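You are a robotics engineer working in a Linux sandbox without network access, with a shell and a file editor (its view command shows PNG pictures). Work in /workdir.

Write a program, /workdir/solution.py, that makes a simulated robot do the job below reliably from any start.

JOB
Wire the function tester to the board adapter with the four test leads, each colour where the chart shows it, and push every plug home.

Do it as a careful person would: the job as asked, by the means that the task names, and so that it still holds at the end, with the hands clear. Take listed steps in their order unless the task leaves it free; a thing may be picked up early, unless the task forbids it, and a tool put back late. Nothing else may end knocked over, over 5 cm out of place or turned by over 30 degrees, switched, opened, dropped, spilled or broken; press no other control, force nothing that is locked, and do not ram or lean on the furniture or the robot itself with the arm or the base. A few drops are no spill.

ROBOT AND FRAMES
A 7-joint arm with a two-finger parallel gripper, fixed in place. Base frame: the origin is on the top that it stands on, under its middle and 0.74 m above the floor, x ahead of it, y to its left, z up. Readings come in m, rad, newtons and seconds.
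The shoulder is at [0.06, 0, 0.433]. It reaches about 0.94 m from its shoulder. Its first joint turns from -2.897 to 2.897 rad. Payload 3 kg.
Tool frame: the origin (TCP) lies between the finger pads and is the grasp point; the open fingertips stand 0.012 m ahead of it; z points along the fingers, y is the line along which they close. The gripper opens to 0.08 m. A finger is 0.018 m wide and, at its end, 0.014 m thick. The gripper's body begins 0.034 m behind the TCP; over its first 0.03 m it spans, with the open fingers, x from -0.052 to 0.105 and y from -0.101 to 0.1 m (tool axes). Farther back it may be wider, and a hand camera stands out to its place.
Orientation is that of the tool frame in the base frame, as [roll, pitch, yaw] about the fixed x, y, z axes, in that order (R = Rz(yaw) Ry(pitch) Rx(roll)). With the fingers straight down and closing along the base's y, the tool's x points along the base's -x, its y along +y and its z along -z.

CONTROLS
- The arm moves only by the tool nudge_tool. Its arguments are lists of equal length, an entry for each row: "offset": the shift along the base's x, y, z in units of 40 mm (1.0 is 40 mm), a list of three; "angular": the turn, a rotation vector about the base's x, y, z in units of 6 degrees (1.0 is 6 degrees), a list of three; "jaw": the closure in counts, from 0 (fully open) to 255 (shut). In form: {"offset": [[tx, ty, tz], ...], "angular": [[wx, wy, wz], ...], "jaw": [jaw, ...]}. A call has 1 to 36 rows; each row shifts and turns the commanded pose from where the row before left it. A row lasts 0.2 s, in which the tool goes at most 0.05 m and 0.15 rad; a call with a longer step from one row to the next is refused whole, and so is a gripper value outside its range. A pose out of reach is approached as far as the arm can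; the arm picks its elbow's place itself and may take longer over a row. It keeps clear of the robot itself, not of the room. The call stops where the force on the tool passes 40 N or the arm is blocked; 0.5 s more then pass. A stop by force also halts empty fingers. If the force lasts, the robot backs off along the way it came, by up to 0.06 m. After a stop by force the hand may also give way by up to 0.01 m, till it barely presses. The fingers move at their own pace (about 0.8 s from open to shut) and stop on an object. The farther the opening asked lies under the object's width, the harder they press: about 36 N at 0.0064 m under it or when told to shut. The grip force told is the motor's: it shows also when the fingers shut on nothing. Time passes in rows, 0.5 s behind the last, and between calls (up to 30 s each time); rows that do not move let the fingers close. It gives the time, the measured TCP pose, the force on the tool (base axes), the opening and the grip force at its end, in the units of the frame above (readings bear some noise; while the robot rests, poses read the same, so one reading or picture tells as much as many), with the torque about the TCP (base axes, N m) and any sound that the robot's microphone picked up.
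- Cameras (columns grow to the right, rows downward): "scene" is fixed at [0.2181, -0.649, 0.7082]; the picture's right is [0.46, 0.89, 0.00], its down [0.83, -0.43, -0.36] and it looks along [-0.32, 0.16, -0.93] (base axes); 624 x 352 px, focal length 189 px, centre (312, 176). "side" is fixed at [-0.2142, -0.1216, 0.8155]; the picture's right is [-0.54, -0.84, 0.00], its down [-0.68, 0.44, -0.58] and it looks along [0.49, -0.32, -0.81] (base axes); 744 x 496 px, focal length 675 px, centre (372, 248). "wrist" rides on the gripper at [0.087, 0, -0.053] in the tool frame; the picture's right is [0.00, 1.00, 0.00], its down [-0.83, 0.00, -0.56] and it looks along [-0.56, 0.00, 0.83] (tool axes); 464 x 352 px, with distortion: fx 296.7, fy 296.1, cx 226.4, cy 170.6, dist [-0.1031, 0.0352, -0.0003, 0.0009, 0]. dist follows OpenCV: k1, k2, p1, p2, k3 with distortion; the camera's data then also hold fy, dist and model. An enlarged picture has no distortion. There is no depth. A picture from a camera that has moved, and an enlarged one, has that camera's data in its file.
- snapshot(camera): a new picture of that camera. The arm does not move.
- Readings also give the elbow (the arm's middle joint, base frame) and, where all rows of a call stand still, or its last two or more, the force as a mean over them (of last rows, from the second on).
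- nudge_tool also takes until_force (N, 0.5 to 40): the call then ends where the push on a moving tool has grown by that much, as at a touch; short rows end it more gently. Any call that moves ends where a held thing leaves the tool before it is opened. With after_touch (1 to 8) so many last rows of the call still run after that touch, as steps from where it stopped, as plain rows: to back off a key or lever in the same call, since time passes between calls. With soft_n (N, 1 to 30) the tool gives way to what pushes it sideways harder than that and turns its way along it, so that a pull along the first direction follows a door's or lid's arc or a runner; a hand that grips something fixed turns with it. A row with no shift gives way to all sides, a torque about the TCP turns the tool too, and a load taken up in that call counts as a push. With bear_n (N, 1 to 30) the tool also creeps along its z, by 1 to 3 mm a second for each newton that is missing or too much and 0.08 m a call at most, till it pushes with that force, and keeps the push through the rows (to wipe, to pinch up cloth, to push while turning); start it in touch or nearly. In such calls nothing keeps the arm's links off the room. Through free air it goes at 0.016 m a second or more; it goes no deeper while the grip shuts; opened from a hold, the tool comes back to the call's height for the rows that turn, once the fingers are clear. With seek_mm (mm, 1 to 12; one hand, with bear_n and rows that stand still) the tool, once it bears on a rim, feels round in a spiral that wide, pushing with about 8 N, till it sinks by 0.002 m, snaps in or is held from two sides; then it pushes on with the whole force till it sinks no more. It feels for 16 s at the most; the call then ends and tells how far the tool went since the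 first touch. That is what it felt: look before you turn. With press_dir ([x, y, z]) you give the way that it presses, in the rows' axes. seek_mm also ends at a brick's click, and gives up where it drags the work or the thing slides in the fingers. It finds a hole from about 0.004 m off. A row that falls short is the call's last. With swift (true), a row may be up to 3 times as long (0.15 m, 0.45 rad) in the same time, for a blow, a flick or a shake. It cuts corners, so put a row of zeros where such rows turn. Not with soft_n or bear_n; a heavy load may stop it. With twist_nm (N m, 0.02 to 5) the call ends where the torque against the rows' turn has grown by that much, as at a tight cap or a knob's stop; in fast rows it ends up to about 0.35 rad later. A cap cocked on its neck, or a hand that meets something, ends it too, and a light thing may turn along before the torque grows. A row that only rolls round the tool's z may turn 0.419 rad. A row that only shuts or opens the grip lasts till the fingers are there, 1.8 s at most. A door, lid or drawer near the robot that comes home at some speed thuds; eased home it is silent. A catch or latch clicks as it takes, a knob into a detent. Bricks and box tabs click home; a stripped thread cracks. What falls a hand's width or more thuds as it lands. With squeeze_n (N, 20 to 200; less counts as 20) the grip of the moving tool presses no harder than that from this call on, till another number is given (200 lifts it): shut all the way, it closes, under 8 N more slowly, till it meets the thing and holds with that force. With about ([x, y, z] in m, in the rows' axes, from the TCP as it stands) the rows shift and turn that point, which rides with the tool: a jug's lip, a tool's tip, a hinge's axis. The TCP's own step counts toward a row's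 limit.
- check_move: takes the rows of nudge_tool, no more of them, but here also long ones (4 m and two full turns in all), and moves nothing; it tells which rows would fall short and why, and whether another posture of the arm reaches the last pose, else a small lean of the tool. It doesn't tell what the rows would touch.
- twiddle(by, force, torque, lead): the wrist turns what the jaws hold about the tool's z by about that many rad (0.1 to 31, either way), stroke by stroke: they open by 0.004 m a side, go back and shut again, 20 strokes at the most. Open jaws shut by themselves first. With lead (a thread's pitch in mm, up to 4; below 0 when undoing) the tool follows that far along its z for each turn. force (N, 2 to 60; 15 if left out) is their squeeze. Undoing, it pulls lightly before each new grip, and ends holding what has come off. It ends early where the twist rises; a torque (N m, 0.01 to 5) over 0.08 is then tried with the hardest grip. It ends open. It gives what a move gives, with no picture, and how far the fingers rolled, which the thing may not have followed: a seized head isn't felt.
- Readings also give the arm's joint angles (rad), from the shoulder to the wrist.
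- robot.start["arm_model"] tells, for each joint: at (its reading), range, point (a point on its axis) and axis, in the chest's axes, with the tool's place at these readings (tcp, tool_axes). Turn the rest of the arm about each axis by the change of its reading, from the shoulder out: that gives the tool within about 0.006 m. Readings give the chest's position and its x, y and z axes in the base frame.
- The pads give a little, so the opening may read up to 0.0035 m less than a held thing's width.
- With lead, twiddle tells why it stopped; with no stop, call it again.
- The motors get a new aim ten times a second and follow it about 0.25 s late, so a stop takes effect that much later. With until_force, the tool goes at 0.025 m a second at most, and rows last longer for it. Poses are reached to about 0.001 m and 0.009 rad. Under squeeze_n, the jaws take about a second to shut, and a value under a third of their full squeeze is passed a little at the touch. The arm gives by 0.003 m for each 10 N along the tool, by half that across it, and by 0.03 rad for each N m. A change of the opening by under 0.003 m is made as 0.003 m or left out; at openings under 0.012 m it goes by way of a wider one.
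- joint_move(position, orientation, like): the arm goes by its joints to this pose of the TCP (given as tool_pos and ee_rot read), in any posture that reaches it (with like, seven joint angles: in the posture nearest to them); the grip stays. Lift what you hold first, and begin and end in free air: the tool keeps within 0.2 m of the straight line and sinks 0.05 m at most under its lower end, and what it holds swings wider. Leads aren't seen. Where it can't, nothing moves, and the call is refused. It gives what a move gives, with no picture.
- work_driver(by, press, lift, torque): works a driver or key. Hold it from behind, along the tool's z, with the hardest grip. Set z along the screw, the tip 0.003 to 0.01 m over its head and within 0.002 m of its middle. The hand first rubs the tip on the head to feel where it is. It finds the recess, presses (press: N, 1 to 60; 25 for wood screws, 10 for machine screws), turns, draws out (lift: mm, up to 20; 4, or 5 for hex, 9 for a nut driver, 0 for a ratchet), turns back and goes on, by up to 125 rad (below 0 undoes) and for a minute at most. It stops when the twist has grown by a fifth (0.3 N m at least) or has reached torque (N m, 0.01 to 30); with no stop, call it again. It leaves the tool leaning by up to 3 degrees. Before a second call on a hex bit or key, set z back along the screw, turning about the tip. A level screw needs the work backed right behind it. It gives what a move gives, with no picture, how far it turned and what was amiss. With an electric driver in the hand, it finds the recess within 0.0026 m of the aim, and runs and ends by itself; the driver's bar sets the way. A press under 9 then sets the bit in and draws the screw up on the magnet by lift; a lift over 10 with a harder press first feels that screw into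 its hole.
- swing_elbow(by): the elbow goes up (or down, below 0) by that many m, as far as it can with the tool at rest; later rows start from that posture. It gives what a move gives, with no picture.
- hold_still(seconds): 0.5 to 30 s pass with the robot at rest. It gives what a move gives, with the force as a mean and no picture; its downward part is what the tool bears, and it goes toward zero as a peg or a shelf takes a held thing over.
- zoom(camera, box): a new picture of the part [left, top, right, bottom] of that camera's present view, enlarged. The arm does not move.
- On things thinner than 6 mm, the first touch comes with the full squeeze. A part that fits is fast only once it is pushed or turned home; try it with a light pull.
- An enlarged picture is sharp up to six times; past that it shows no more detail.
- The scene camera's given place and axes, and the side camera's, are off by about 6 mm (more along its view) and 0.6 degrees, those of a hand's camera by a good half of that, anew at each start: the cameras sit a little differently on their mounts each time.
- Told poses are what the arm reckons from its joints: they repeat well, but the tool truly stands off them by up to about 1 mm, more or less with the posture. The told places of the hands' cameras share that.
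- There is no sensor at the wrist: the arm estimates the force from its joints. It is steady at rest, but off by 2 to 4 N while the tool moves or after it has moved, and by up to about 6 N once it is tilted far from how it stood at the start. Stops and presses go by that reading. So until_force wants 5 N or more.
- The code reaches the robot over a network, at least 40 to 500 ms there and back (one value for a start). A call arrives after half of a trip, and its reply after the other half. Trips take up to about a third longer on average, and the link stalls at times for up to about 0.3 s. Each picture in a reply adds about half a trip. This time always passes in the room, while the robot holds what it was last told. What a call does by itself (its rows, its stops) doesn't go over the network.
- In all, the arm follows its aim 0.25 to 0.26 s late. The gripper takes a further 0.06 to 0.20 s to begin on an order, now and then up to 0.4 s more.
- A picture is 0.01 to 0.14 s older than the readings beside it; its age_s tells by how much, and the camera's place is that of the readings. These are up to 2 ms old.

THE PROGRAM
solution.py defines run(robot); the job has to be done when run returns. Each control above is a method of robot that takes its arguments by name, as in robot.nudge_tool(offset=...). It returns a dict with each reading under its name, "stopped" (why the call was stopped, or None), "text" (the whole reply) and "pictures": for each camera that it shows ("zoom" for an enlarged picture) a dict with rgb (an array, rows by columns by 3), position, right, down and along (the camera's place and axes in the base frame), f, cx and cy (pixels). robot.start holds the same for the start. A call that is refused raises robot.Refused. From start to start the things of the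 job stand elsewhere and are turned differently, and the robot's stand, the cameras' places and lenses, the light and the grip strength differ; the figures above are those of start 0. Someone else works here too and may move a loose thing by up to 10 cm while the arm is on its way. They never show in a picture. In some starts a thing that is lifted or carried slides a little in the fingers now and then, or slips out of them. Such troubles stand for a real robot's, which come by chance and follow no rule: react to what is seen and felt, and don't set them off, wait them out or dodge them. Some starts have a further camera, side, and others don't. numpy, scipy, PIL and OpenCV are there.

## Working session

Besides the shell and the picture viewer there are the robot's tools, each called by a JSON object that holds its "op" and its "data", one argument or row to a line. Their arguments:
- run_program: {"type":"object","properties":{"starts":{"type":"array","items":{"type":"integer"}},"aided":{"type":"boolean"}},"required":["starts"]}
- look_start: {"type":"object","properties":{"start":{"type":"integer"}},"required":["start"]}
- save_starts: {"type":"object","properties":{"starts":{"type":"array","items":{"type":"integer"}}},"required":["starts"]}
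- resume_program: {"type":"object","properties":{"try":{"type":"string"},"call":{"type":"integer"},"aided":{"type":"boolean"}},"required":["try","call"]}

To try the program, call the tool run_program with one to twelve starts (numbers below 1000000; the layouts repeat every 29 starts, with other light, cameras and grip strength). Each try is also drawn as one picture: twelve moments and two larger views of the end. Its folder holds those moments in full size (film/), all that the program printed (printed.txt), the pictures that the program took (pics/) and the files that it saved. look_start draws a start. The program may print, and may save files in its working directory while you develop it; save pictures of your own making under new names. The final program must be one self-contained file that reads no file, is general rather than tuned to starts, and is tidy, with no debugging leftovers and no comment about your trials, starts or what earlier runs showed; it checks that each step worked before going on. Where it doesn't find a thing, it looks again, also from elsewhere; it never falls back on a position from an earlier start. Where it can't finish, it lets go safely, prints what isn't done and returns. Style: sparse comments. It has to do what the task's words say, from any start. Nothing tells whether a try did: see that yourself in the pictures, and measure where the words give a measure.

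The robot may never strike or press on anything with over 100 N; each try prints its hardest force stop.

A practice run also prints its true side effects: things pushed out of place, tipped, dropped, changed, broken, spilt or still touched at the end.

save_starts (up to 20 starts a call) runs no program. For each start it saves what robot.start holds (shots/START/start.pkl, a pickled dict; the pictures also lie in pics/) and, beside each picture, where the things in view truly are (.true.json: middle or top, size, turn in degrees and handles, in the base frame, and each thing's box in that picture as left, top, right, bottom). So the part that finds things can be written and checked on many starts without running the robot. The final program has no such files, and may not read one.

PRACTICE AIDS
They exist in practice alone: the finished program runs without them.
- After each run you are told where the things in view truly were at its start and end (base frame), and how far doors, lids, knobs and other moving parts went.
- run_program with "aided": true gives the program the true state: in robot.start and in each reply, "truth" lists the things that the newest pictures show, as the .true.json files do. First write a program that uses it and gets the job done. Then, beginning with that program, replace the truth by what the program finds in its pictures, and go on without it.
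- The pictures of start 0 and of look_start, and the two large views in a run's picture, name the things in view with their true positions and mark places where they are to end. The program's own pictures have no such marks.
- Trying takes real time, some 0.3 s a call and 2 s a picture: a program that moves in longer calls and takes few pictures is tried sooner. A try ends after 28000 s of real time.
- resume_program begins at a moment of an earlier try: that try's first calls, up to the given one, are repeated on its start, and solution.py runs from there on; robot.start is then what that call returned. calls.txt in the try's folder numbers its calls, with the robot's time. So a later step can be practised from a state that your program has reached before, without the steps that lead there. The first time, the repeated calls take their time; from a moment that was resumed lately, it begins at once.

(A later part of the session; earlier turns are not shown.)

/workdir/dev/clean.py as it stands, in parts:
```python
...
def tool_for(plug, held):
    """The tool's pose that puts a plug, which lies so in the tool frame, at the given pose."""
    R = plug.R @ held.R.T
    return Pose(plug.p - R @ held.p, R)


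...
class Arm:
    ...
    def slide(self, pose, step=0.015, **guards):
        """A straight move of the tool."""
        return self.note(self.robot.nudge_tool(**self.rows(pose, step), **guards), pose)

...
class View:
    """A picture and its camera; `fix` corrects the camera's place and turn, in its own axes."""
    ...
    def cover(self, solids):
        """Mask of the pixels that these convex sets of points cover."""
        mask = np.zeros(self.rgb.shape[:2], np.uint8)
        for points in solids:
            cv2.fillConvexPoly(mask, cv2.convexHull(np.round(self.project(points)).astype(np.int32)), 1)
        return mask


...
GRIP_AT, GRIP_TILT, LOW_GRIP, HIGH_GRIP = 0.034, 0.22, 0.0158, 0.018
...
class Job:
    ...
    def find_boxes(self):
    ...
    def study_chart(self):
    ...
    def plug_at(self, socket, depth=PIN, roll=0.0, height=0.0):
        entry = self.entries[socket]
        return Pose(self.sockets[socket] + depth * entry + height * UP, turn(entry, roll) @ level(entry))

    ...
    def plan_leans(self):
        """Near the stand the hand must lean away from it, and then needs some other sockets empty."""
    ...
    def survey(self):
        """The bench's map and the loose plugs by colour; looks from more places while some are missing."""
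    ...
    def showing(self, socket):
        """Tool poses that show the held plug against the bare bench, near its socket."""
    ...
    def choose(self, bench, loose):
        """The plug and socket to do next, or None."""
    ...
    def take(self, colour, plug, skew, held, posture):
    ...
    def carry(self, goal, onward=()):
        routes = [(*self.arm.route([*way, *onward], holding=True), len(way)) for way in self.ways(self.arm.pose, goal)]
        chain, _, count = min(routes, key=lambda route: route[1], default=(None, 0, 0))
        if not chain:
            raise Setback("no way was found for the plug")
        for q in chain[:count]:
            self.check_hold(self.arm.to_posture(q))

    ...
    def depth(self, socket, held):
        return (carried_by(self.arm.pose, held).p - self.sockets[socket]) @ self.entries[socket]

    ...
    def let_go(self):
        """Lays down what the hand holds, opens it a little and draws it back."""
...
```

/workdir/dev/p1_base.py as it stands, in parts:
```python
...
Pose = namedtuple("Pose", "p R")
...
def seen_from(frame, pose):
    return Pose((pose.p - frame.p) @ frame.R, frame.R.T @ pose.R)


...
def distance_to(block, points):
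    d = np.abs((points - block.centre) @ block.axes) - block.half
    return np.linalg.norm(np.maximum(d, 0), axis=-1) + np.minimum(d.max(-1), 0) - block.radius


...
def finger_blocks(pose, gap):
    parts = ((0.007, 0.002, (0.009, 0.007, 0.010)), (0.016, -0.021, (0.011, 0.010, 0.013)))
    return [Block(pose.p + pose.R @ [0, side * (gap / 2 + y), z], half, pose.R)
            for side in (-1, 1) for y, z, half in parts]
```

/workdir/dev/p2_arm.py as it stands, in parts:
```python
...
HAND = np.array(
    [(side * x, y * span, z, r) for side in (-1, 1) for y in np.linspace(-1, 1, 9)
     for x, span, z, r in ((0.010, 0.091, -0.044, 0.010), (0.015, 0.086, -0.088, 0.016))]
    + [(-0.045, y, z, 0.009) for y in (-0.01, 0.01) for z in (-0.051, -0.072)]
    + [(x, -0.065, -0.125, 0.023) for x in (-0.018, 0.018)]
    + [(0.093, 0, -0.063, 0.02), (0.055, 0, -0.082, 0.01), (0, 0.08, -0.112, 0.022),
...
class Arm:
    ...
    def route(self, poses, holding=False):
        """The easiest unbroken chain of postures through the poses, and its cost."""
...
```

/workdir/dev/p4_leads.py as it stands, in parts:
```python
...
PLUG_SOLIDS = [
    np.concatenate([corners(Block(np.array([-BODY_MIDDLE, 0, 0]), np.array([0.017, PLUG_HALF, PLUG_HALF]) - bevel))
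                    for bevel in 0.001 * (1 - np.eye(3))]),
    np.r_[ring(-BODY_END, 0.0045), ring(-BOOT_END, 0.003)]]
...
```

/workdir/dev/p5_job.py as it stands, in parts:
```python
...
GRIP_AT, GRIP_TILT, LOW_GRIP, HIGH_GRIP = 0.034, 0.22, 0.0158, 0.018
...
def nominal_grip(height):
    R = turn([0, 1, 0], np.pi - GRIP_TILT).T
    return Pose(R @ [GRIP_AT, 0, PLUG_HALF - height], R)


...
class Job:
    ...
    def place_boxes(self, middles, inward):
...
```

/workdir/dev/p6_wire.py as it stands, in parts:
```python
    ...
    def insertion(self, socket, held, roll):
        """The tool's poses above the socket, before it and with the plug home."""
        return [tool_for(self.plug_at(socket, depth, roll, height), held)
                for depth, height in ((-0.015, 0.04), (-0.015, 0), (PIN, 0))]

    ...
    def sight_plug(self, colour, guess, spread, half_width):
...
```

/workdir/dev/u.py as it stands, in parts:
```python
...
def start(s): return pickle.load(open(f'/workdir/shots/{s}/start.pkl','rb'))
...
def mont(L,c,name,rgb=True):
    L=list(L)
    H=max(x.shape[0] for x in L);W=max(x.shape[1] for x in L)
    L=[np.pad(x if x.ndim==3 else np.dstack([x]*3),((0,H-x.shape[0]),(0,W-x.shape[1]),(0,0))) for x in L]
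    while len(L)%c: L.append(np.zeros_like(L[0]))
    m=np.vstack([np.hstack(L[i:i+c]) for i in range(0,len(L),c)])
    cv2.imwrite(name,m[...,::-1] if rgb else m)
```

```bash
cd /workdir && cut -c1-200 runs/011_start17/trace.txt | grep -v "survey ()\|choose\| pic \|> survey\|gap 80\|gap 79" | head -48; grep -n "40 N\|passed" runs/011_start17/trace.txt | cut -c1-220
```

```text
> study_chart 
> plan_leans 
{0:-0,1:-0,3:-0,4:-0,5:-0,6:-0,8:-0.2,9:0} {0: set(), 1: set(), 3: set(), 4: set(), 5: set(), 6: set(), 8: set(), 9: {0, 1, 3, 4, 5, 6, 8}}
< survey (Bench,{red:(P[149.6, -351.2, 6.5],P[103.6, -249.3, 6.5]),yellow:(P[186.6, -171.5, 6.5],P[212.5, -65.5, 6.5]),blue:(P[108.0, -476.0, 6.5],P[100.0, -586.0, 6.5]),black:(P[15.8, -711.3, 6.5],P[
> connect (9,P[100.0, -586.0, 6.5],0,P[-31.2, 0.0, 16.5],[-0.901, 0.84, -0.492, 1.935, 0.31, 0.539, 1.694])
  > take 
     #53 t107 nudge  [ 150.7 -690.6  343.6] F [0.4 1.7 2.4] gap 28.0  
    > sight_plug (blue,P[100.0, -586.0, 6.5],(0.004,0.004,0,0,0,0.1),0.07)
    < sight_plug (P[98.7, -584.8, 6.5],0.9441)
     #58 t113 nudge  [ 132.8 -588.1   35.7] F [-2.9  1.3  0.4] gap 28.0  
     #59 t115 nudge {'until_force': 8} [ 132.6 -588.    15.6] F [-2.6 -0.2  1.5] gap 28.0  
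     #60 t117 nudge  [ 132.3 -587.9   15.2] F [-3.4 -0.2  2.4] gap 12.0  
     #61 t119 nudge  [ 162.1 -590.2   27.6] F [-2.9  0.9 -1.8] gap 12.0  
     #62 t121 nudge  [ 162.8 -589.7   79.9] F [-2.   0.8 -1.7] gap 12.0  
  > carry 
  > in_hand 
    > sight_plug (blue,P[139.2, -285.2, 62.9],(0.003,0.001,0.003,0,0.1,0),0.035)
    < sight_plug (P[136.0, -286.3, 61.3],0.9396)
  < in_hand P[-31.2, 0.0, 16.5]
  > carry 
  > push_home 
   SHORT would fall short: row 2, 3 (row 2: the arm would meet the robot's body; short by 0.013 m and 0.0 rad; no clear posture reaches the last pose from here; it does with the tool turned by [0.506,
     ! the hand was stopped on its way
   ! the hand was stopped on its way
> let_go 
   #72 t134 nudge  [ 103.8 -185.6   85.9] F [-1.5  0.4  0.2] gap 12.0  
  > carry 
   #78 t146 nudge {'until_force': 8} [ 162.  -590.3   19.1] F [-1.6  0.4 -0.1] gap 12.0  
   #79 t147 nudge  [ 162.1 -590.3   19.3] F [-2.7  0.4  0.2] gap 22.1  
   #80 t149 nudge  [ 178.5 -591.3   92.7] F [-1.7  0.2 -2.5] gap 22.1  
< survey (Bench,{red:(P[103.6, -249.3, 6.5],P[149.6, -351.2, 6.5]),yellow:(P[212.5, -65.5, 6.5],P[188.6, -173.5, 6.5]),blue:(P[111.9, -457.4, 6.5],P[125.9, -592.6, 6.5]),black:(P[17.8, -711.3, 6.5],P[
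> connect (9,P[125.9, -592.6, 6.5],0,P[-31.2, 0.0, 16.5],[-0.898, 0.839, -0.459, 1.915, 0.256, 0.533, 1.685])
  > take 
     #91 t168 nudge  [ 190.2 -196.3  336.5] F [-0.1 -1.8  0.2] gap 27.7  
    > sight_plug (blue,P[125.9, -592.6, 6.5],(0.004,0.004,0,0,0,0.1),0.07)
    < sight_plug (P[127.8, -592.9, 6.5],0.9412)
     #96 t176 nudge  [ 162.3 -592.3   35.6] F [-2.5  1.   1. ] gap 27.7  
     #97 t178 nudge {'until_force': 8} [ 161.6 -592.6   15.6] F [-2.6  1.4  0.7] gap 27.7  
     #98 t179 nudge  [ 161.7 -592.6   15.6] F [-2.7  1.6 -0.1] gap 12.0  
     #99 t181 nudge  [ 191.4 -592.6   27.6] F [-2.9  1.4 -1.7] gap 12.0  
     #100 t183 nudge  [ 191.8 -592.6   80.5] F [-1.4  0.4 -2.4] gap 12.0  
  > carry 
  > in_hand 
    > sight_plug (blue,P[138.7, -285.6, 62.1],(0.003,0.001,0.003,0,0.1,0),0.035)
    < sight_plug (P[136.3, -286.6, 61.4],0.9639)
  < in_hand P[-31.2, 0.0, 16.5]
  > carry 
  > push_home 
595:   #727 t1232 joint  [453.4  95.4 407.6] F [-0.7  1.7  0.7] gap 79.8 the force on the tool passed its limit at 40 N (the readings are from  
696:   #866 t1468 joint  [450.3  95.5 406.7] F [-1.5  1.4  2.4] gap 80.1 the force on the tool passed its limit at 40 N (the readings are from  
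```

View /workdir/runs/011_start17/film.png

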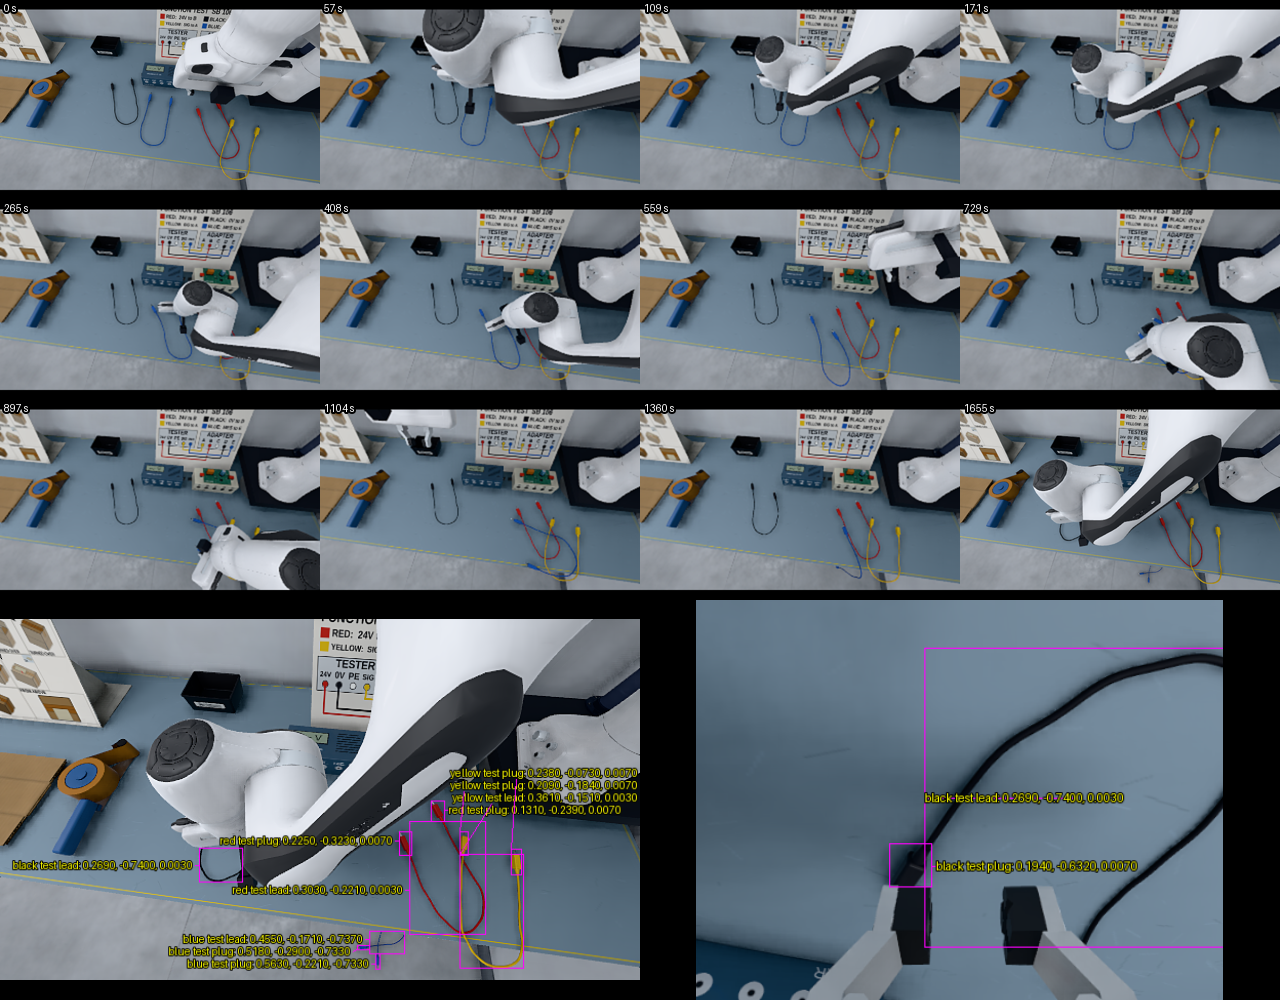

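```bash
cd /workdir && cat > dev/off.py <<'EOF'
import sys,pickle,time,json;sys.path.insert(0,'/workdir/dev')
from u import mont,start
for f in('p1_base','p2_arm','p3_view','p4_leads'): exec(open(f'/workdir/dev/{f}.py').read())
exec(open('/workdir/dev/p5_job.py').read()+open('/workdir/dev/p6_wire.py').read())
np.set_printoptions(precision=3,suppress=True,linewidth=200)
def load(r):
    d=pickle.load(open(f'/workdir/runs/{r}/log.pkl','rb'));s=int(r.split('start')[1])
    class R: start=start(s%29)
    j=Job(R);j.fix=d['fix'];j.place_boxes([d['sockets'][2],d['sockets'][7]],d['inward'])
    j.sockets,j.entries,j.wiring=d['sockets'],d['entries'],d['wiring'];j.open=set(j.wiring)
    return j,d
EOF
cat > /tmp/a.py <<'EOF'
exec(open('/workdir/dev/off.py').read())
j,d=load('011_start17')
print(j.sockets[9],j.sockets[8],j.fix*1000)
for k in (9,8):
  for roll in np.arange(.2,.85,.1):
    poses=j.insertion(k,nominal_grip(LOW_GRIP),-roll)
    out=[]
    for p in poses:
        c=p.p+HAND[:,:3]@p.R.T
        g=np.array([c[:,2]]+[distance_to(b,c) for b in j.arm.obstacles])-HAND[:,3]
        out.append((round(g.min()*1000),np.unravel_index(g.argmin(),g.shape)[0].item()))
    ch,c=j.arm.route(poses)
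    print(k,round(roll,1),out,round(c,2),ch and ch[-1])
EOF
python /tmp/a.py; sed -n 722,729p runs/011_start17/calls.txt | cut -c1-330
```

```text
[ 0.055 -0.186  0.036] [ 0.055 -0.226  0.036] [-3.525  1.508 -3.294 -0.129 -5.484 -5.398]
9 0.2 [(2, 2), (-11, 1), (-11, 1)] 2.16 [-1.068  0.694 -0.461  2.689 -1.959 -0.097 -2.681]
9 0.3 [(11, 2), (-3, 1), (-3, 1)] 2.26 [-2.178  0.63   0.404  2.796 -1.555  0.52  -3.375]
9 0.4 [(20, 2), (5, 1), (1, 7)] 2.33 [-0.367  0.753 -0.518  2.788  1.255  0.459  0.926]
9 0.5 [(30, 2), (13, 1), (-3, 7)] 1.87 [-0.463  0.731 -0.51   2.767  1.011  0.507  1.058]
9 0.6 [(39, 6), (15, 6), (-7, 7)] 1.37 [-0.589  0.709 -0.479  2.736  0.766  0.561  1.191]
9 0.7 [(35, 7), (6, 0), (-12, 7)] 0.84 [-1.209  0.603 -0.144  2.718 -0.001  0.549  1.702]
9 0.8 [(30, 7), (-4, 0), (-14, 7)] 0.54 [-1.198  0.641 -0.152  2.648  0.035  0.68   1.649]
8 0.2 [(36, 1), (7, 1), (7, 1)] 1.53 [-1.849  0.568  0.153  2.74  -1.548  0.328 -3.304]
8 0.3 [(46, 1), (16, 1), (4, 7)] 1.79 [-0.425  0.746 -0.516  2.742  1.267  0.372  0.904]
8 0.4 [(43, 6), (17, 7), (1, 7)] 1.49 [-0.487  0.729 -0.53   2.726  1.019  0.441  1.05 ]
8 0.5 [(40, 6), (16, 7), (-3, 7)] 1.1 [-0.765  0.645 -0.407  2.722  0.557  0.432  1.34 ]
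8 0.6 [(39, 6), (15, 6), (-7, 7)] 0.65 [-1.128  0.594 -0.216  2.682  0.058  0.507  1.664]
8 0.7 [(35, 7), (6, 0), (-12, 7)] 0.51 [-1.169  0.623 -0.192  2.612  0.038  0.641  1.651]
8 0.8 [(30, 7), (-4, 0), (-14, 7)] 0.49 [-1.245  0.656 -0.141  2.539 -0.012  0.77   1.663]
722 1222.3 s joint_move
723 1223.8 s hold_still
724 1224.2 s zoom
725 1226.1 s joint_move
726 1229.4 s joint_move
727 1232.0 s joint_move
728 1233.4 s joint_move
729 1234.7 s joint_move
```

```bash
cd /workdir && python - <<'EOF'
import sys;sys.path.insert(0,'dev')
from u import *
L=[start(s)['pictures'][c]['rgb'] for s,c in((17,'scene'),(27,'scene'),(6,'scene'),(5,'scene'))]
mont(L,2,'v/m.png')
EOF
```

```text
(no output)
```

View /workdir/v/m.png

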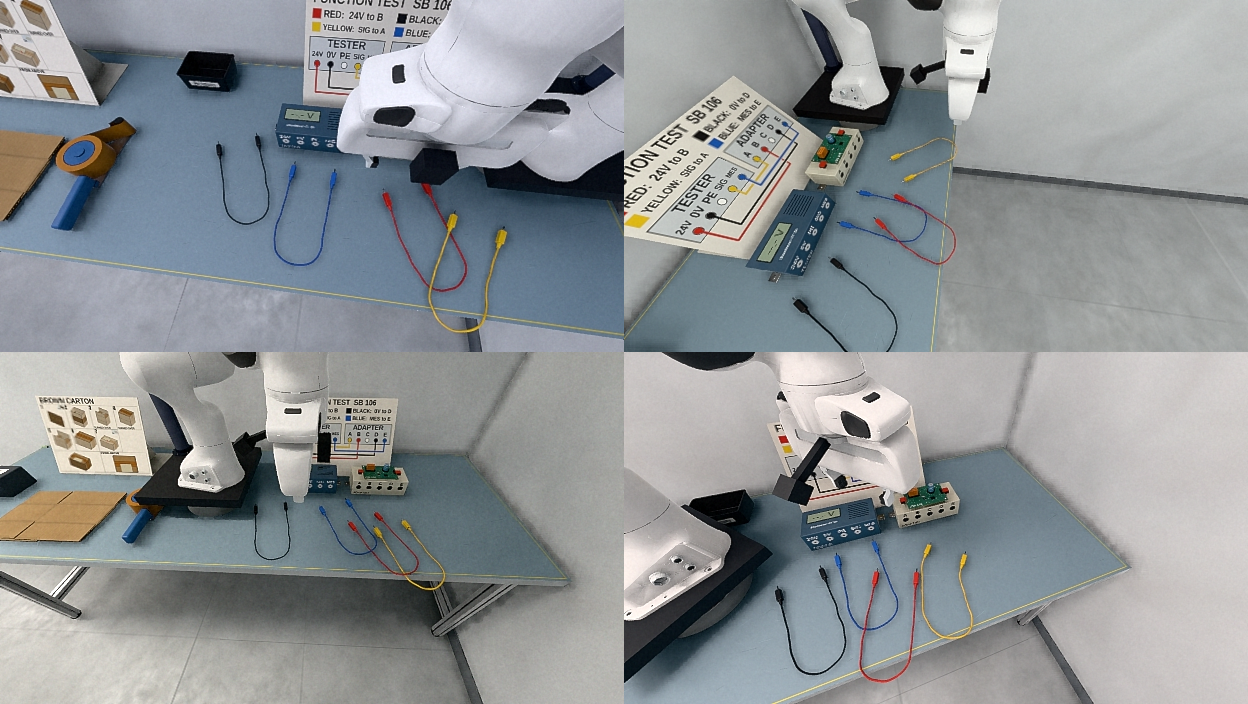

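```bash
cd /workdir && cat > dev/tr.sh <<'EOF'
# compact trace: tr.sh run [from to]
grep -v "> survey\|> choose\| pic \|gap 80\|gap 79\|in_hand\|> carry\|> take\|> let_go\|> sight_plug\|study_chart\|plan_leans" /workdir/runs/$1/trace.txt | sed -e 's/stopped in row \([0-9]*\): the force on the tool changed by as much as was.\{0,5\}/STOP\1 /; s/nudge //; s/until_force/uf/; s/  */ /g; s/, 6.5\]/]/g; s/\(\.[0-9]\)[0-9]\{4,\}/\1/g' | sed -e 's/^\(> connect ([0-9],P\[[^]]*\],[-0-9.]*\),P\[[^,]*, [^,]*, \([^]]*\)\].*/\1 h\2/' | cut -c1-${4:-210} | sed -n "${2:-1},${3:-1000}p"
EOF
sh dev/tr.sh 011_start6 | grep -v "^ #[0-9]* t[0-9]* \[" | grep -v "< survey"
```

```text
{0:0,1:0,3:0,4:0,5:0,6:0,8:0,9:0} {0: set(), 1: set(), 3: set(), 4: set(), 5: set(), 6: set(), 8: set(), 9: set()}
> connect (9,P[503.1, 10.6],0 h16.5
 < sight_plug (P[504.7, 9.7],0.9227)
 #53 t68 {'uf': 8} [518.2 -21. 16. ] F [ 1.1 -1.2 1.9] gap 28.2 
 < sight_plug (P[714.3, -37.7, 59.9],0.9346)
 > push_home 
 #64 t82 {'uf': 10} [714.9 -4. 45.5] F [1.3 1.7 1.2] gap 12.4 
 #65 t83 {'uf': 8} [714.6 6.7 45.5] F [0.1 0.7 0.9] gap 12.4 
 #66 t86 {'uf': 7} [715. 12.7 45.7] F [ 1. 0.1 -0.5] gap 12.4 STOP8 
 #67 t91 {'uf': 26.0} [715.3 24.1 45.7] F [ 0.4 -17.9 0.5] gap 12.4 ['heard: snap']
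> connect (6,P[602.6, -60.7],0 h16.5
 < sight_plug (P[602.9, -58.4],0.9434)
 #86 t118 {'uf': 8} [618.4 -87.9 15.9] F [ 0.6 -1.7 -0.7] gap 27.6 
 < sight_plug (P[594.3, -38.5, 60.1],0.9674)
 > push_home 
 #97 t132 {'uf': 10} [594.3 -4.2 46. ] F [-1.6 -1. 0.3] gap 12.4 
 #98 t134 {'uf': 8} [594.8 7. 45.6] F [-2. -0.5 -0.1] gap 12.4 
 #99 t136 {'uf': 7} [595. 15. 45.9] F [-1. -4.1 0.5] gap 12.4 
 #100 t141 {'uf': 21.8} [594.8 24.7 46. ] F [ 0.1 -18.2 0.7] gap 12.4 ['heard: snap']
> connect (3,P[591.4, -128.4],0 h16.5
 < sight_plug (P[592.3, -131.7],0.9435)
 #119 t167 {'uf': 8} [ 604.3 -163.8 15.4] F [-0.5 -1. -1.5] gap 27.4 
 < sight_plug (P[404.6, -37.0, 60.4],0.9531)
 > push_home 
 #131 t183 {'uf': 10} [405.1 -4.5 45.8] F [-0.7 -1.1 1.1] gap 12.4 
 #132 t185 {'uf': 8} [405.4 6.3 46. ] F [-0.5 -2.9 -0.1] gap 12.4 
 #133 t187 {'uf': 7} [405.2 12.7 44.9] F [-0.7 -1.9 -0.9] gap 12.4 STOP8 
 #134 t192 {'uf': 24.0} [404.9 23.7 45.1] F [ 0.1 -1.8 -1.1] gap 12.4 STOP22 ['heard: snap']
> connect (1,P[274.8, -18.7],0 h16.5
 < sight_plug (P[273.1, -18.0],0.8773)
 #156 t224 {'uf': 8} [280. -51.4 15.2] F [ 0.5 -1. 0.1] gap 27.8 
 < sight_plug (P[325.2, -38.5, 58.5],0.8586)
 > push_home 
 #167 t237 {'uf': 10} [325.5 -4.1 45.4] F [ 0.8 -1.7 1.3] gap 12.4 
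 #168 t239 {'uf': 8} [325.1 6.7 45. ] F [ 0.4 -1.2 1.1] gap 12.4 
 #169 t241 {'uf': 7} [325.5 13.7 45.2] F [ 0.5 -3.4 1.7] gap 12.4 STOP9 
 #170 t246 {'uf': 22.6} [325.4 23. 45. ] F [ 0.2 -2.9 -0.2] gap 12.4 STOP19 ['heard: snap']
> connect (5,P[754.0, -66.0],0 h16.5
 < sight_plug (P[751.9, -65.3],0.9352)
 #189 t272 {'uf': 8} [731.3 -91.8 16.2] F [ 0.4 -1.3 0.7] gap 27.8 
 < sight_plug (P[554.4, -36.9, 59.5],0.9575)
 > push_home 
 #200 t286 {'uf': 10} [555.4 -4. 45.3] F [ 0.4 -0.7 1. ] gap 12.4 
 #201 t287 {'uf': 8} [554.8 6.9 45.2] F [ 1.1 -0.7 0.2] gap 12.4 
 #202 t290 {'uf': 7} [555.1 14.4 45.9] F [-0.7 -5.7 -0.1] gap 12.4 
 #203 t295 {'uf': 20.2} [555.2 23.9 45.8] F [-0.9 -1.3 -0.3] gap 12.4 STOP18 ['heard: snap']
> connect (4,P[386.2, -41.6],0 h18.6
 < sight_plug (P[386.1, -42.3],0.9134)
 #222 t321 {'uf': 8} [408.1 -67.5 19.7] F [-3. 0.6 6.4] gap 27.6 
 < sight_plug (P[444.4, -41.2, 63.0],0.8768)
 > push_home 
 #233 t338 {'uf': 10} [445.3 -5.1 47.2] F [ 0.1 -0.1 1. ] gap 12.2 
 #234 t339 {'uf': 8} [444.8 6.4 48. ] F [ 1.5 -0.2 -0.7] gap 12.2 
 #235 t341 {'uf': 7} [445.2 10.6 48.1] F [ 1.6 -0.7 0.2] gap 12.2 STOP8 
 #237 t346 {'seek_mm': 5} [444.9 19.8 49.2] F [-1. 0.3 0.3] gap 12.2 stopped in row 5: it sank and bears again, or is held from two sides; ['the tool went since the first touch: [0.0, 0.0098, 0.0013]', 'stopped
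 #238 t349 {'uf': 26.0} [444.8 20.1 49.5] F [-1.3 -1.5 0.3] gap 12.2 STOP14 
> connect (0,P[412.8, 19.1],0 h18.6
 < sight_plug (P[410.7, 19.8],0.9461)
 ! the fingers did not close on the plug alone
 ! the fingers did not close on the plug alone
> drag_free 
 > drag (P[439.6, -106.8, 13.0],[-0.019, -0.046, 0.0])
 #273 t404 {'uf': 6} [ 440. -106.9 12.2] F [-0.8 -1. -0.2] gap 24.6 STOP12 
 #278 t413 {'uf': 10} [ 433.1 -114.9 21.4] F [-1.8 4.5 -0.2] gap 5.2 STOP5 
> drag_free 
 > drag (P[443.3, -129.4, 13.0],[-0.035, -0.035, 0.0])
 #295 t442 {'uf': 6} [ 443.1 -129.3 11.9] F [-0.4 -2.2 1.1] gap 24.6 STOP11 
 #300 t447 {'uf': 10} [ 429.5 -139.1 21.7] F [-1.7 3.4 1.7] gap 3.4 STOP6 
> connect (0,P[373.6, 7.8],0 h18.6
 < sight_plug (P[375.9, 5.1],0.9514)
 #320 t477 {'uf': 8} [387.1 -26.4 33.8] F [-0.4 1.7 7.5] gap 28.4 STOP4 
 ! the fingers did not close on the plug alone
 ! the fingers did not close on the plug alone
> drag_free 
 > drag (P[432.9, -131.3, 13.0],[-0.034, -0.083, 0.0])
 #336 t505 {'uf': 6} [ 432.7 -131.4 12.6] F [-1.3 -1.1 -0.1] gap 23.8 STOP12 
 #341 t510 {'uf': 10} [ 428.1 -138.8 20.3] F [-1.7 4.3 -0.4] gap 3.4 STOP4 
> drag_free 
 > drag (P[432.1, -133.8, 13.0],[0.05, 0.0, 0.0])
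 #358 t540 {'uf': 6} [ 432.9 -134.1 12.3] F [-0.4 0.9 1.9] gap 24.4 STOP11 
 #363 t546 {'uf': 10} [ 468.8 -128.9 20.2] F [-3.4 3.6 2.3] gap 3.6 STOP10 
> drag_free 
 > drag (P[441.9, -111.3, 13.0],[0.034, -0.083, 0.0])
 #380 t576 {'uf': 6} [ 442.5 -111. 12.4] F [-1.3 -1.1 1.1] gap 24.0 STOP11 
 #385 t584 {'uf': 10} [ 475.2 -194.4 20.6] F [-1.2 0.7 0.1] gap 4.2 ['heard: pop']
> connect (0,P[388.2, -97.6],0 h16.5
 < sight_plug (P[389.7, -100.3],0.9453)
 #404 t610 {'uf': 8} [ 411.8 -126. 16.4] F [-1. -1.1 1.4] gap 28.0 
 ! no way was found for the plug
 ! no way was found for the plug
 #410 t620 {'uf': 8} [ 430.9 -148.6 20.1] F [ 1.3 -0.5 1.7] gap 12.4 
> connect (0,P[404.1, -123.5],0 h18.6
 < sight_plug (P[404.8, -124.5],0.938)
 #429 t648 {'uf': 8} [ 429.3 -148.2 18.1] F [-0.3 -1.1 0.5] gap 27.8 
 < sight_plug (P[284.7, -39.6, 58.2],0.9692)
 > push_home 
 #440 t665 {'uf': 10} [285.2 -4.2 48.5] F [-0.2 -0.4 1.1] gap 12.2 
 #441 t666 {'uf': 8} [285.1 6.5 48.1] F [ 0.2 -1.4 1.4] gap 12.2 
 #442 t668 {'uf': 7} [285. 15.2 48.2] F [ 1.3 -6.9 1.2] gap 12.2 
 #443 t672 {'uf': 19.1} [285. 20.5 48.2] F [-0.1 -3.7 1. ] gap 12.2 STOP12 
> drag_free 
 > drag (P[219.3, -199.6, 13.0],[0.2, 0.0, 0.0])
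 #466 t710 {'uf': 6} [ 219.6 -200.1 12.3] F [-1.1 -1. 0.4] gap 24.4 STOP12 
 #471 t722 {'uf': 10} [ 420.6 -199.1 20.8] F [-0.9 -1.6 0.3] gap 3.2 
> connect (8,P[280.3, -83.9],0 h16.5
 < sight_plug (P[280.5, -83.9],0.8695)
 #491 t752 {'uf': 8} [ 299.8 -111.9 15.9] F [ 0.7 -2.9 1.5] gap 28.0 
 < sight_plug (P[674.9, -36.9, 60.2],0.8639)
 > push_home 
 #504 t769 {'uf': 10} [674.8 -4.7 46. ] F [ 0.9 -2. 0.8] gap 12.4 
 #505 t770 {'uf': 8} [675.5 6.1 45.4] F [ 0.5 -1.2 0.8] gap 12.4 
 #506 t773 {'uf': 7} [675.2 15.1 45.3] F [ 1.9 -4. -2.3] gap 12.4 
 #507 t778 {'uf': 22.0} [675.1 22. 45.4] F [ -0.9 -21. 0.5] gap 12.4 ['heard: snap']
```

```bash
cd /workdir && cat > dev/maps.py <<'EOF'
import sys,cv2,numpy as np
sys.path.insert(0,'/workdir/dev')
from u import mont
r=sys.argv[1];L=[]
for k in sys.argv[2:]:
    im=cv2.imread(f'/workdir/runs/{r}/map{int(k):02d}.png')[50:470,100:940].copy();cv2.putText(im,k,(5,410),0,1,(0,0,0),2)
    L.append(cv2.resize(im,None,fx=.6,fy=.6,interpolation=cv2.INTER_AREA))
mont(L,3,'/workdir/v/m.png',rgb=False)
EOF
python dev/maps.py 011_start6 1 3 4 5 6 7 8 10 12 13 14 15
```

```text
(no output)
```

View /workdir/v/m.png

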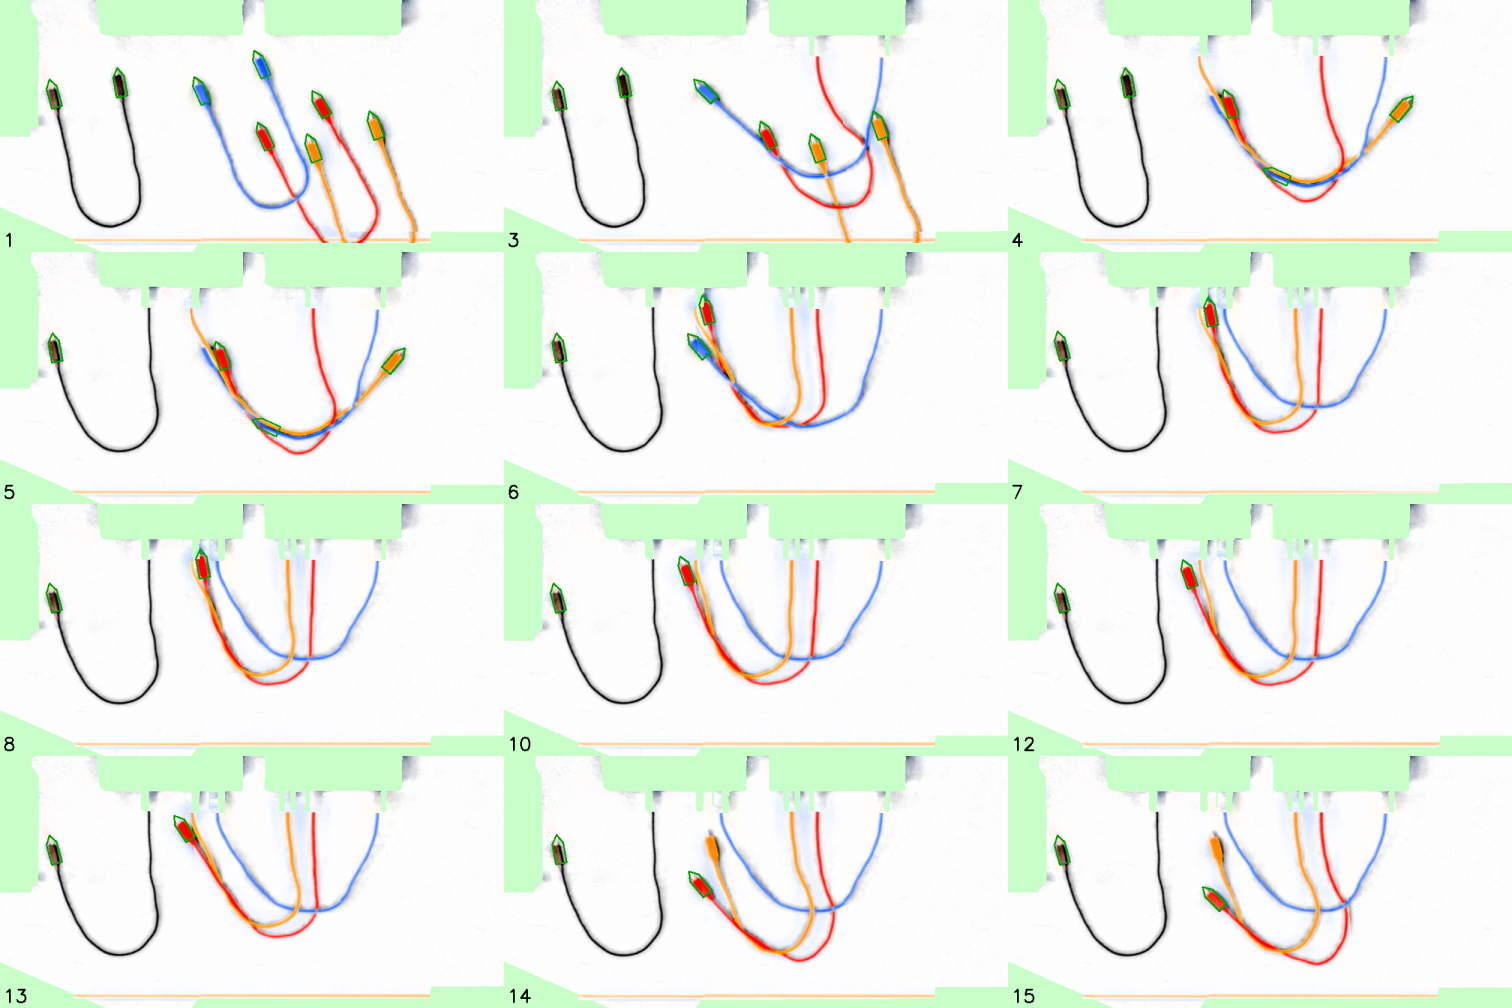

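```bash
cd /workdir && cat > dev/t3.py <<'EOF'
exec(open('/workdir/dev/off.py').read())
L=[]
for r in sys.argv[1:]:
    j,d=load(r)
    for n,e in enumerate(d['log']):
        if 'in_hand' not in e['stack']: continue
        colour,guess,spread,hw=e['args'];guess=Pose(*guess)
        view=View(e['picture'],e['fix']);j.picture=lambda *a:view;j.arm.pose=Pose(*e['tool']);j.arm.gap=e['gap']
        t=time.time();pl,m=j.sight_plug(colour,guess,spread,hw);t=time.time()-t
        rel=seen_from(guess,pl);s=f'{r[-7:]} {n:3d} {colour:6s} m{m:.2f} fit tip {rel.p*1000} pitch {np.degrees(np.arcsin(rel.R[2,0])):5.1f}'
        T=[x for x in e['truth'] or [] if x['name']==colour+' test plug']
        if T:
            x=min(T,key=lambda x:np.linalg.norm(x['centre']-guess.p))
            f=lambda P:(np.array(x['centre'])-(P.p-.0295*P.R[:,0]))@guess.R*1000
            s+=f' | true-nominal {f(guess).round(1)} true-fit {f(pl).round(1)} tilt {x["tilt"]} nom {np.degrees(np.arccos(abs(guess.R[2,0]))):.0f} fit {np.degrees(np.arccos(abs(pl.R[2,0]))):.0f}'
        np.set_printoptions(precision=1);print(s)
        im=view.rgb.copy()
        for P,c in((guess,(255,255,255)),(pl,(0,255,0))):
            cv2.drawContours(im,cv2.findContours(view.cover(P.p+s@P.R.T for s in PLUG_SOLIDS),0,1)[0],-1,c,1)
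        cv2.drawContours(im,cv2.findContours(view.cover(map(corners,finger_blocks(j.arm.pose,j.arm.gap))),0,1)[0],-1,(255,0,255),1)
        cv2.putText(im,str(n),(90,20),0,.6,(255,255,0),2)
        L.append(im[:,80:384])
mont(L[:18],6,'/workdir/v/m.png')
EOF
python dev/t3.py 011_start6 011_start0
```

```text
_start6  16 blue   m0.93 fit tip [ 2.072  0.644 -0.758] pitch   0.6 | true-nominal [0.4 1.  0.5] true-fit [-1.7  0.4  1.5] tilt 63 nom 63 fit 64
_start6  21 red    m0.97 fit tip [ 1.6  0.4 -1. ] pitch   0.5 | true-nominal [-0.2 -0.2 -0.2] true-fit [-1.8 -0.6  1. ] tilt 63 nom 63 fit 63
_start6  26 yellow m0.95 fit tip [ 3.2 -0.1 -0.2] pitch   1.8 | true-nominal [ 1.1 -0.5  0.1] true-fit [-2.1 -0.4  1.3] tilt 64 nom 63 fit 65
_start6  31 black  m0.86 fit tip [ 2.6  0.2 -3.5] pitch  -2.1 | true-nominal [ 1.9  0.3 -0.4] true-fit [-0.7  0.1  2. ] tilt 63 nom 63 fit 61
_start6  36 yellow m0.96 fit tip [ 2.7  0.6 -1. ] pitch   1.4 | true-nominal [ 0.1  0.1 -0. ] true-fit [-2.6 -0.5  1.7] tilt 63 nom 63 fit 64
_start6  41 blue   m0.88 fit tip [-1.7  0.9  1.9] pitch   7.7 | true-nominal [ 1.6  0.3 -1.3] true-fit [ 3.1 -0.6  0.8] tilt 62 nom 63 fit 71
_start6  73 red    m0.97 fit tip [ 1.5  0.5 -1.5] pitch  -0.5 | true-nominal [0.3 0.2 0.5] true-fit [-1.2 -0.3  1.8] tilt 62 nom 63 fit 62
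_start6  81 black  m0.86 fit tip [ 3.1  0.5 -0.6] pitch  -0.0 | true-nominal [2.7 0.3 0.7] true-fit [-0.5 -0.2  1.3] tilt 63 nom 63 fit 63
_start0  16 red    m0.97 fit tip [ 3.4  0.9 -0.9] pitch   1.3 | true-nominal [ 0.7 -0.6 -0.1] true-fit [-2.7 -1.5  1.5] tilt 63 nom 63 fit 64
_start0  21 yellow m0.96 fit tip [ 1.5  0.5 -2.2] pitch  -0.0 | true-nominal [ 0.  -1.5 -0.7] true-fit [-1.5 -2.   1.5] tilt 63 nom 63 fit 63
_start0  30 blue   m0.93 fit tip [ 2.9  0.4 -0.2] pitch   1.1 | true-nominal [-1.2 -1.   1.6] true-fit [-4.2 -1.4  2.4] tilt 63 nom 63 fit 64
_start0  35 black  m0.89 fit tip [ 1.9  0.6 -0.4] pitch   0.4 | true-nominal [ 0.5 -0.8  0.4] true-fit [-1.5 -1.4  1. ] tilt 63 nom 63 fit 63
_start0  40 yellow m0.96 fit tip [ 3.   1.1 -1.3] pitch   1.0 | true-nominal [ 0.9 -0.4 -0.4] true-fit [-2.1 -1.5  1.4] tilt 63 nom 63 fit 64
_start0  59 black  m0.90 fit tip [ 3.1  0.5 -0.2] pitch   0.6 | true-nominal [ 2.  -0.9  0.7] true-fit [-1.1 -1.4  1.2] tilt 63 nom 63 fit 64
```

View /workdir/v/m.png

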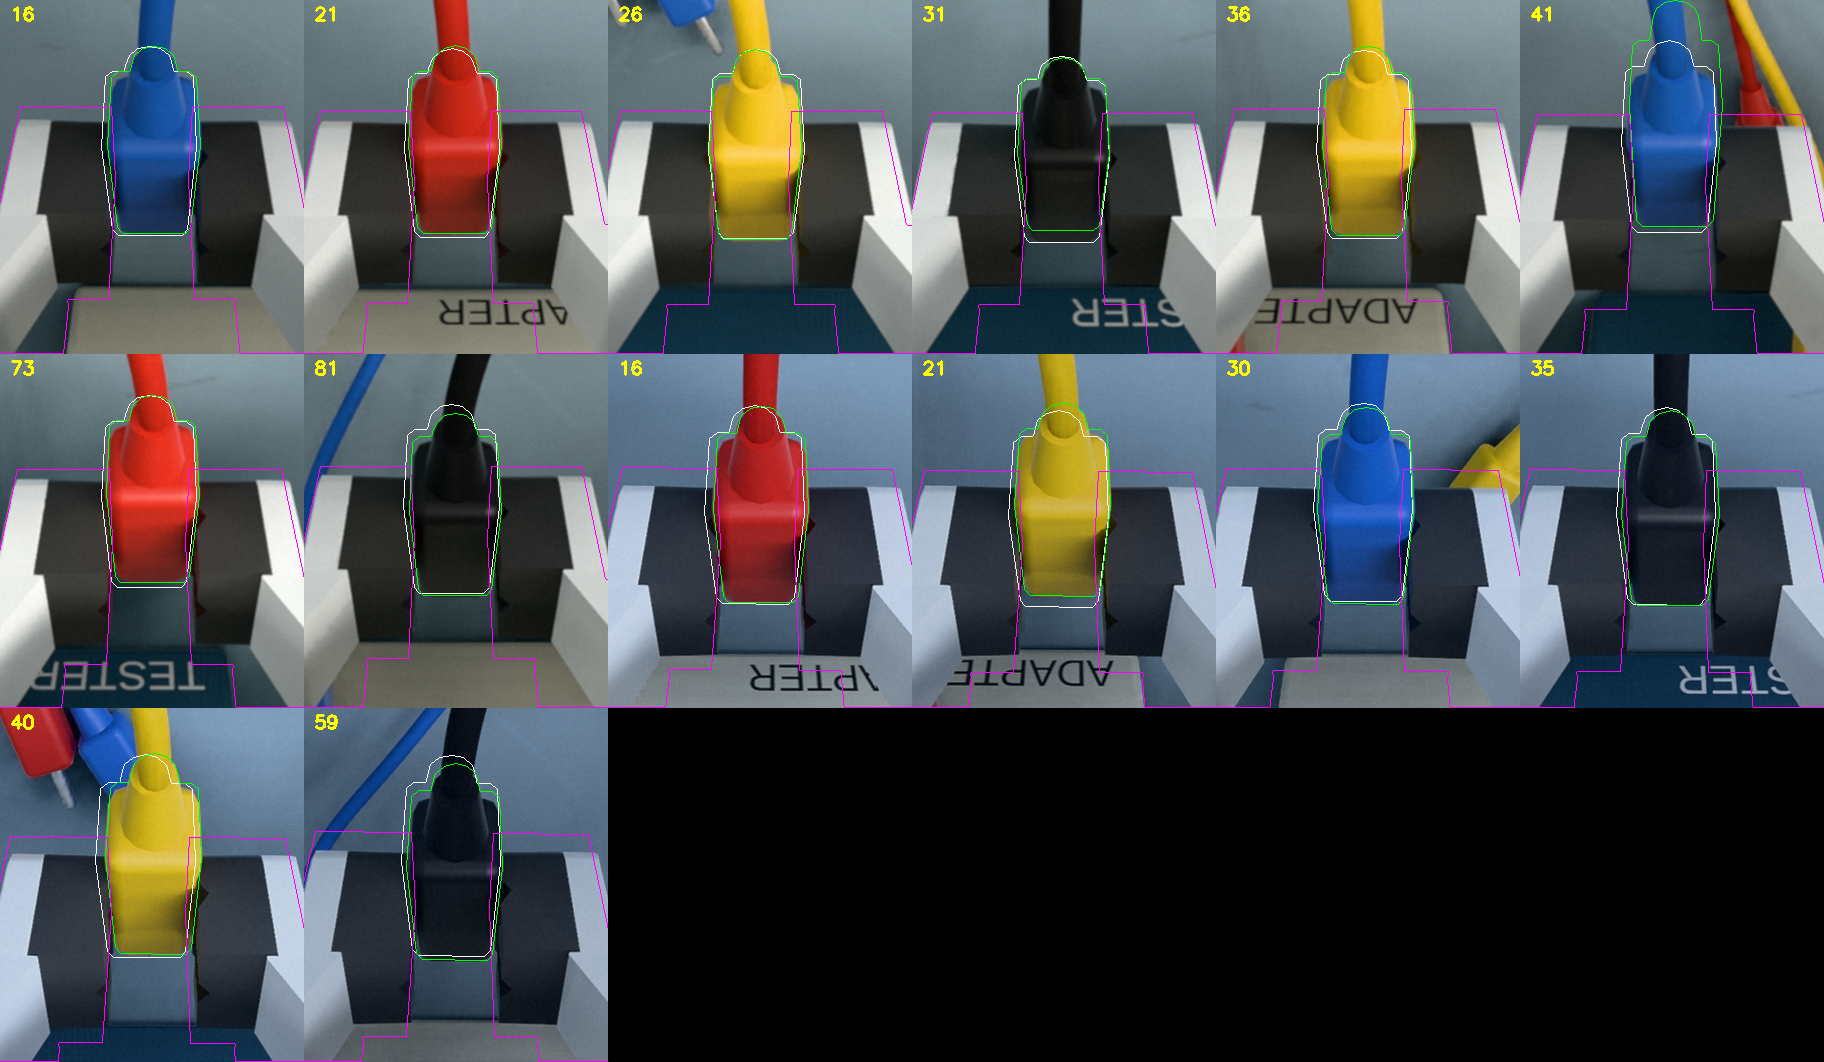

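```bash
cd /workdir && cat > dev/e3.py <<'EOF'

np.set_printoptions(precision=1, suppress=True, linewidth=200)
def run(robot):
    j=Job(robot);j.find_boxes();j.study_chart();j.plan_leans();arm=j.arm
    j.show_poses = {socket: j.showing(socket) for socket in j.wiring}
    for high in (HIGH_GRIP,LOW_GRIP):
        bench,loose=j.survey();socket,plug,skew,held,posture=j.choose(bench,loose)
        held=nominal_grip(high);colour=j.wiring[socket]
        j.take(colour,plug,skew,held,posture);j.carry(j.show_poses[socket])
        above,before,home=j.insertion(socket,held,0);j.carry(above,[before,home]);arm.slide(before)
        for d in (-2,3,6,8,10,11,12,13,14,15,16):
            arm.slide(tool_for(j.plug_at(socket,d/1000),held),.002)
            r=robot.snapshot(camera='wrist');x=min([t for t in r['truth'] if t['name']==colour+' test plug'],key=lambda t:-t['centre'][2])
            print(high,d,round(j.depth(socket,held)*1000,1),np.array(arm.reply['wrist_force']),x['centre'],x['tilt'],x['foot_top_z'],'snap' in arm.reply['text'],arm.pose.p[2],arm.reply['ft_torque'])
            if arm.reply['wrist_force']@j.inward<-27:break
        j.holding=None;j.open.remove(socket);j.let_go()
EOF
cat dev/clean.py dev/e3.py > solution.py
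```

```text
(no output)
```

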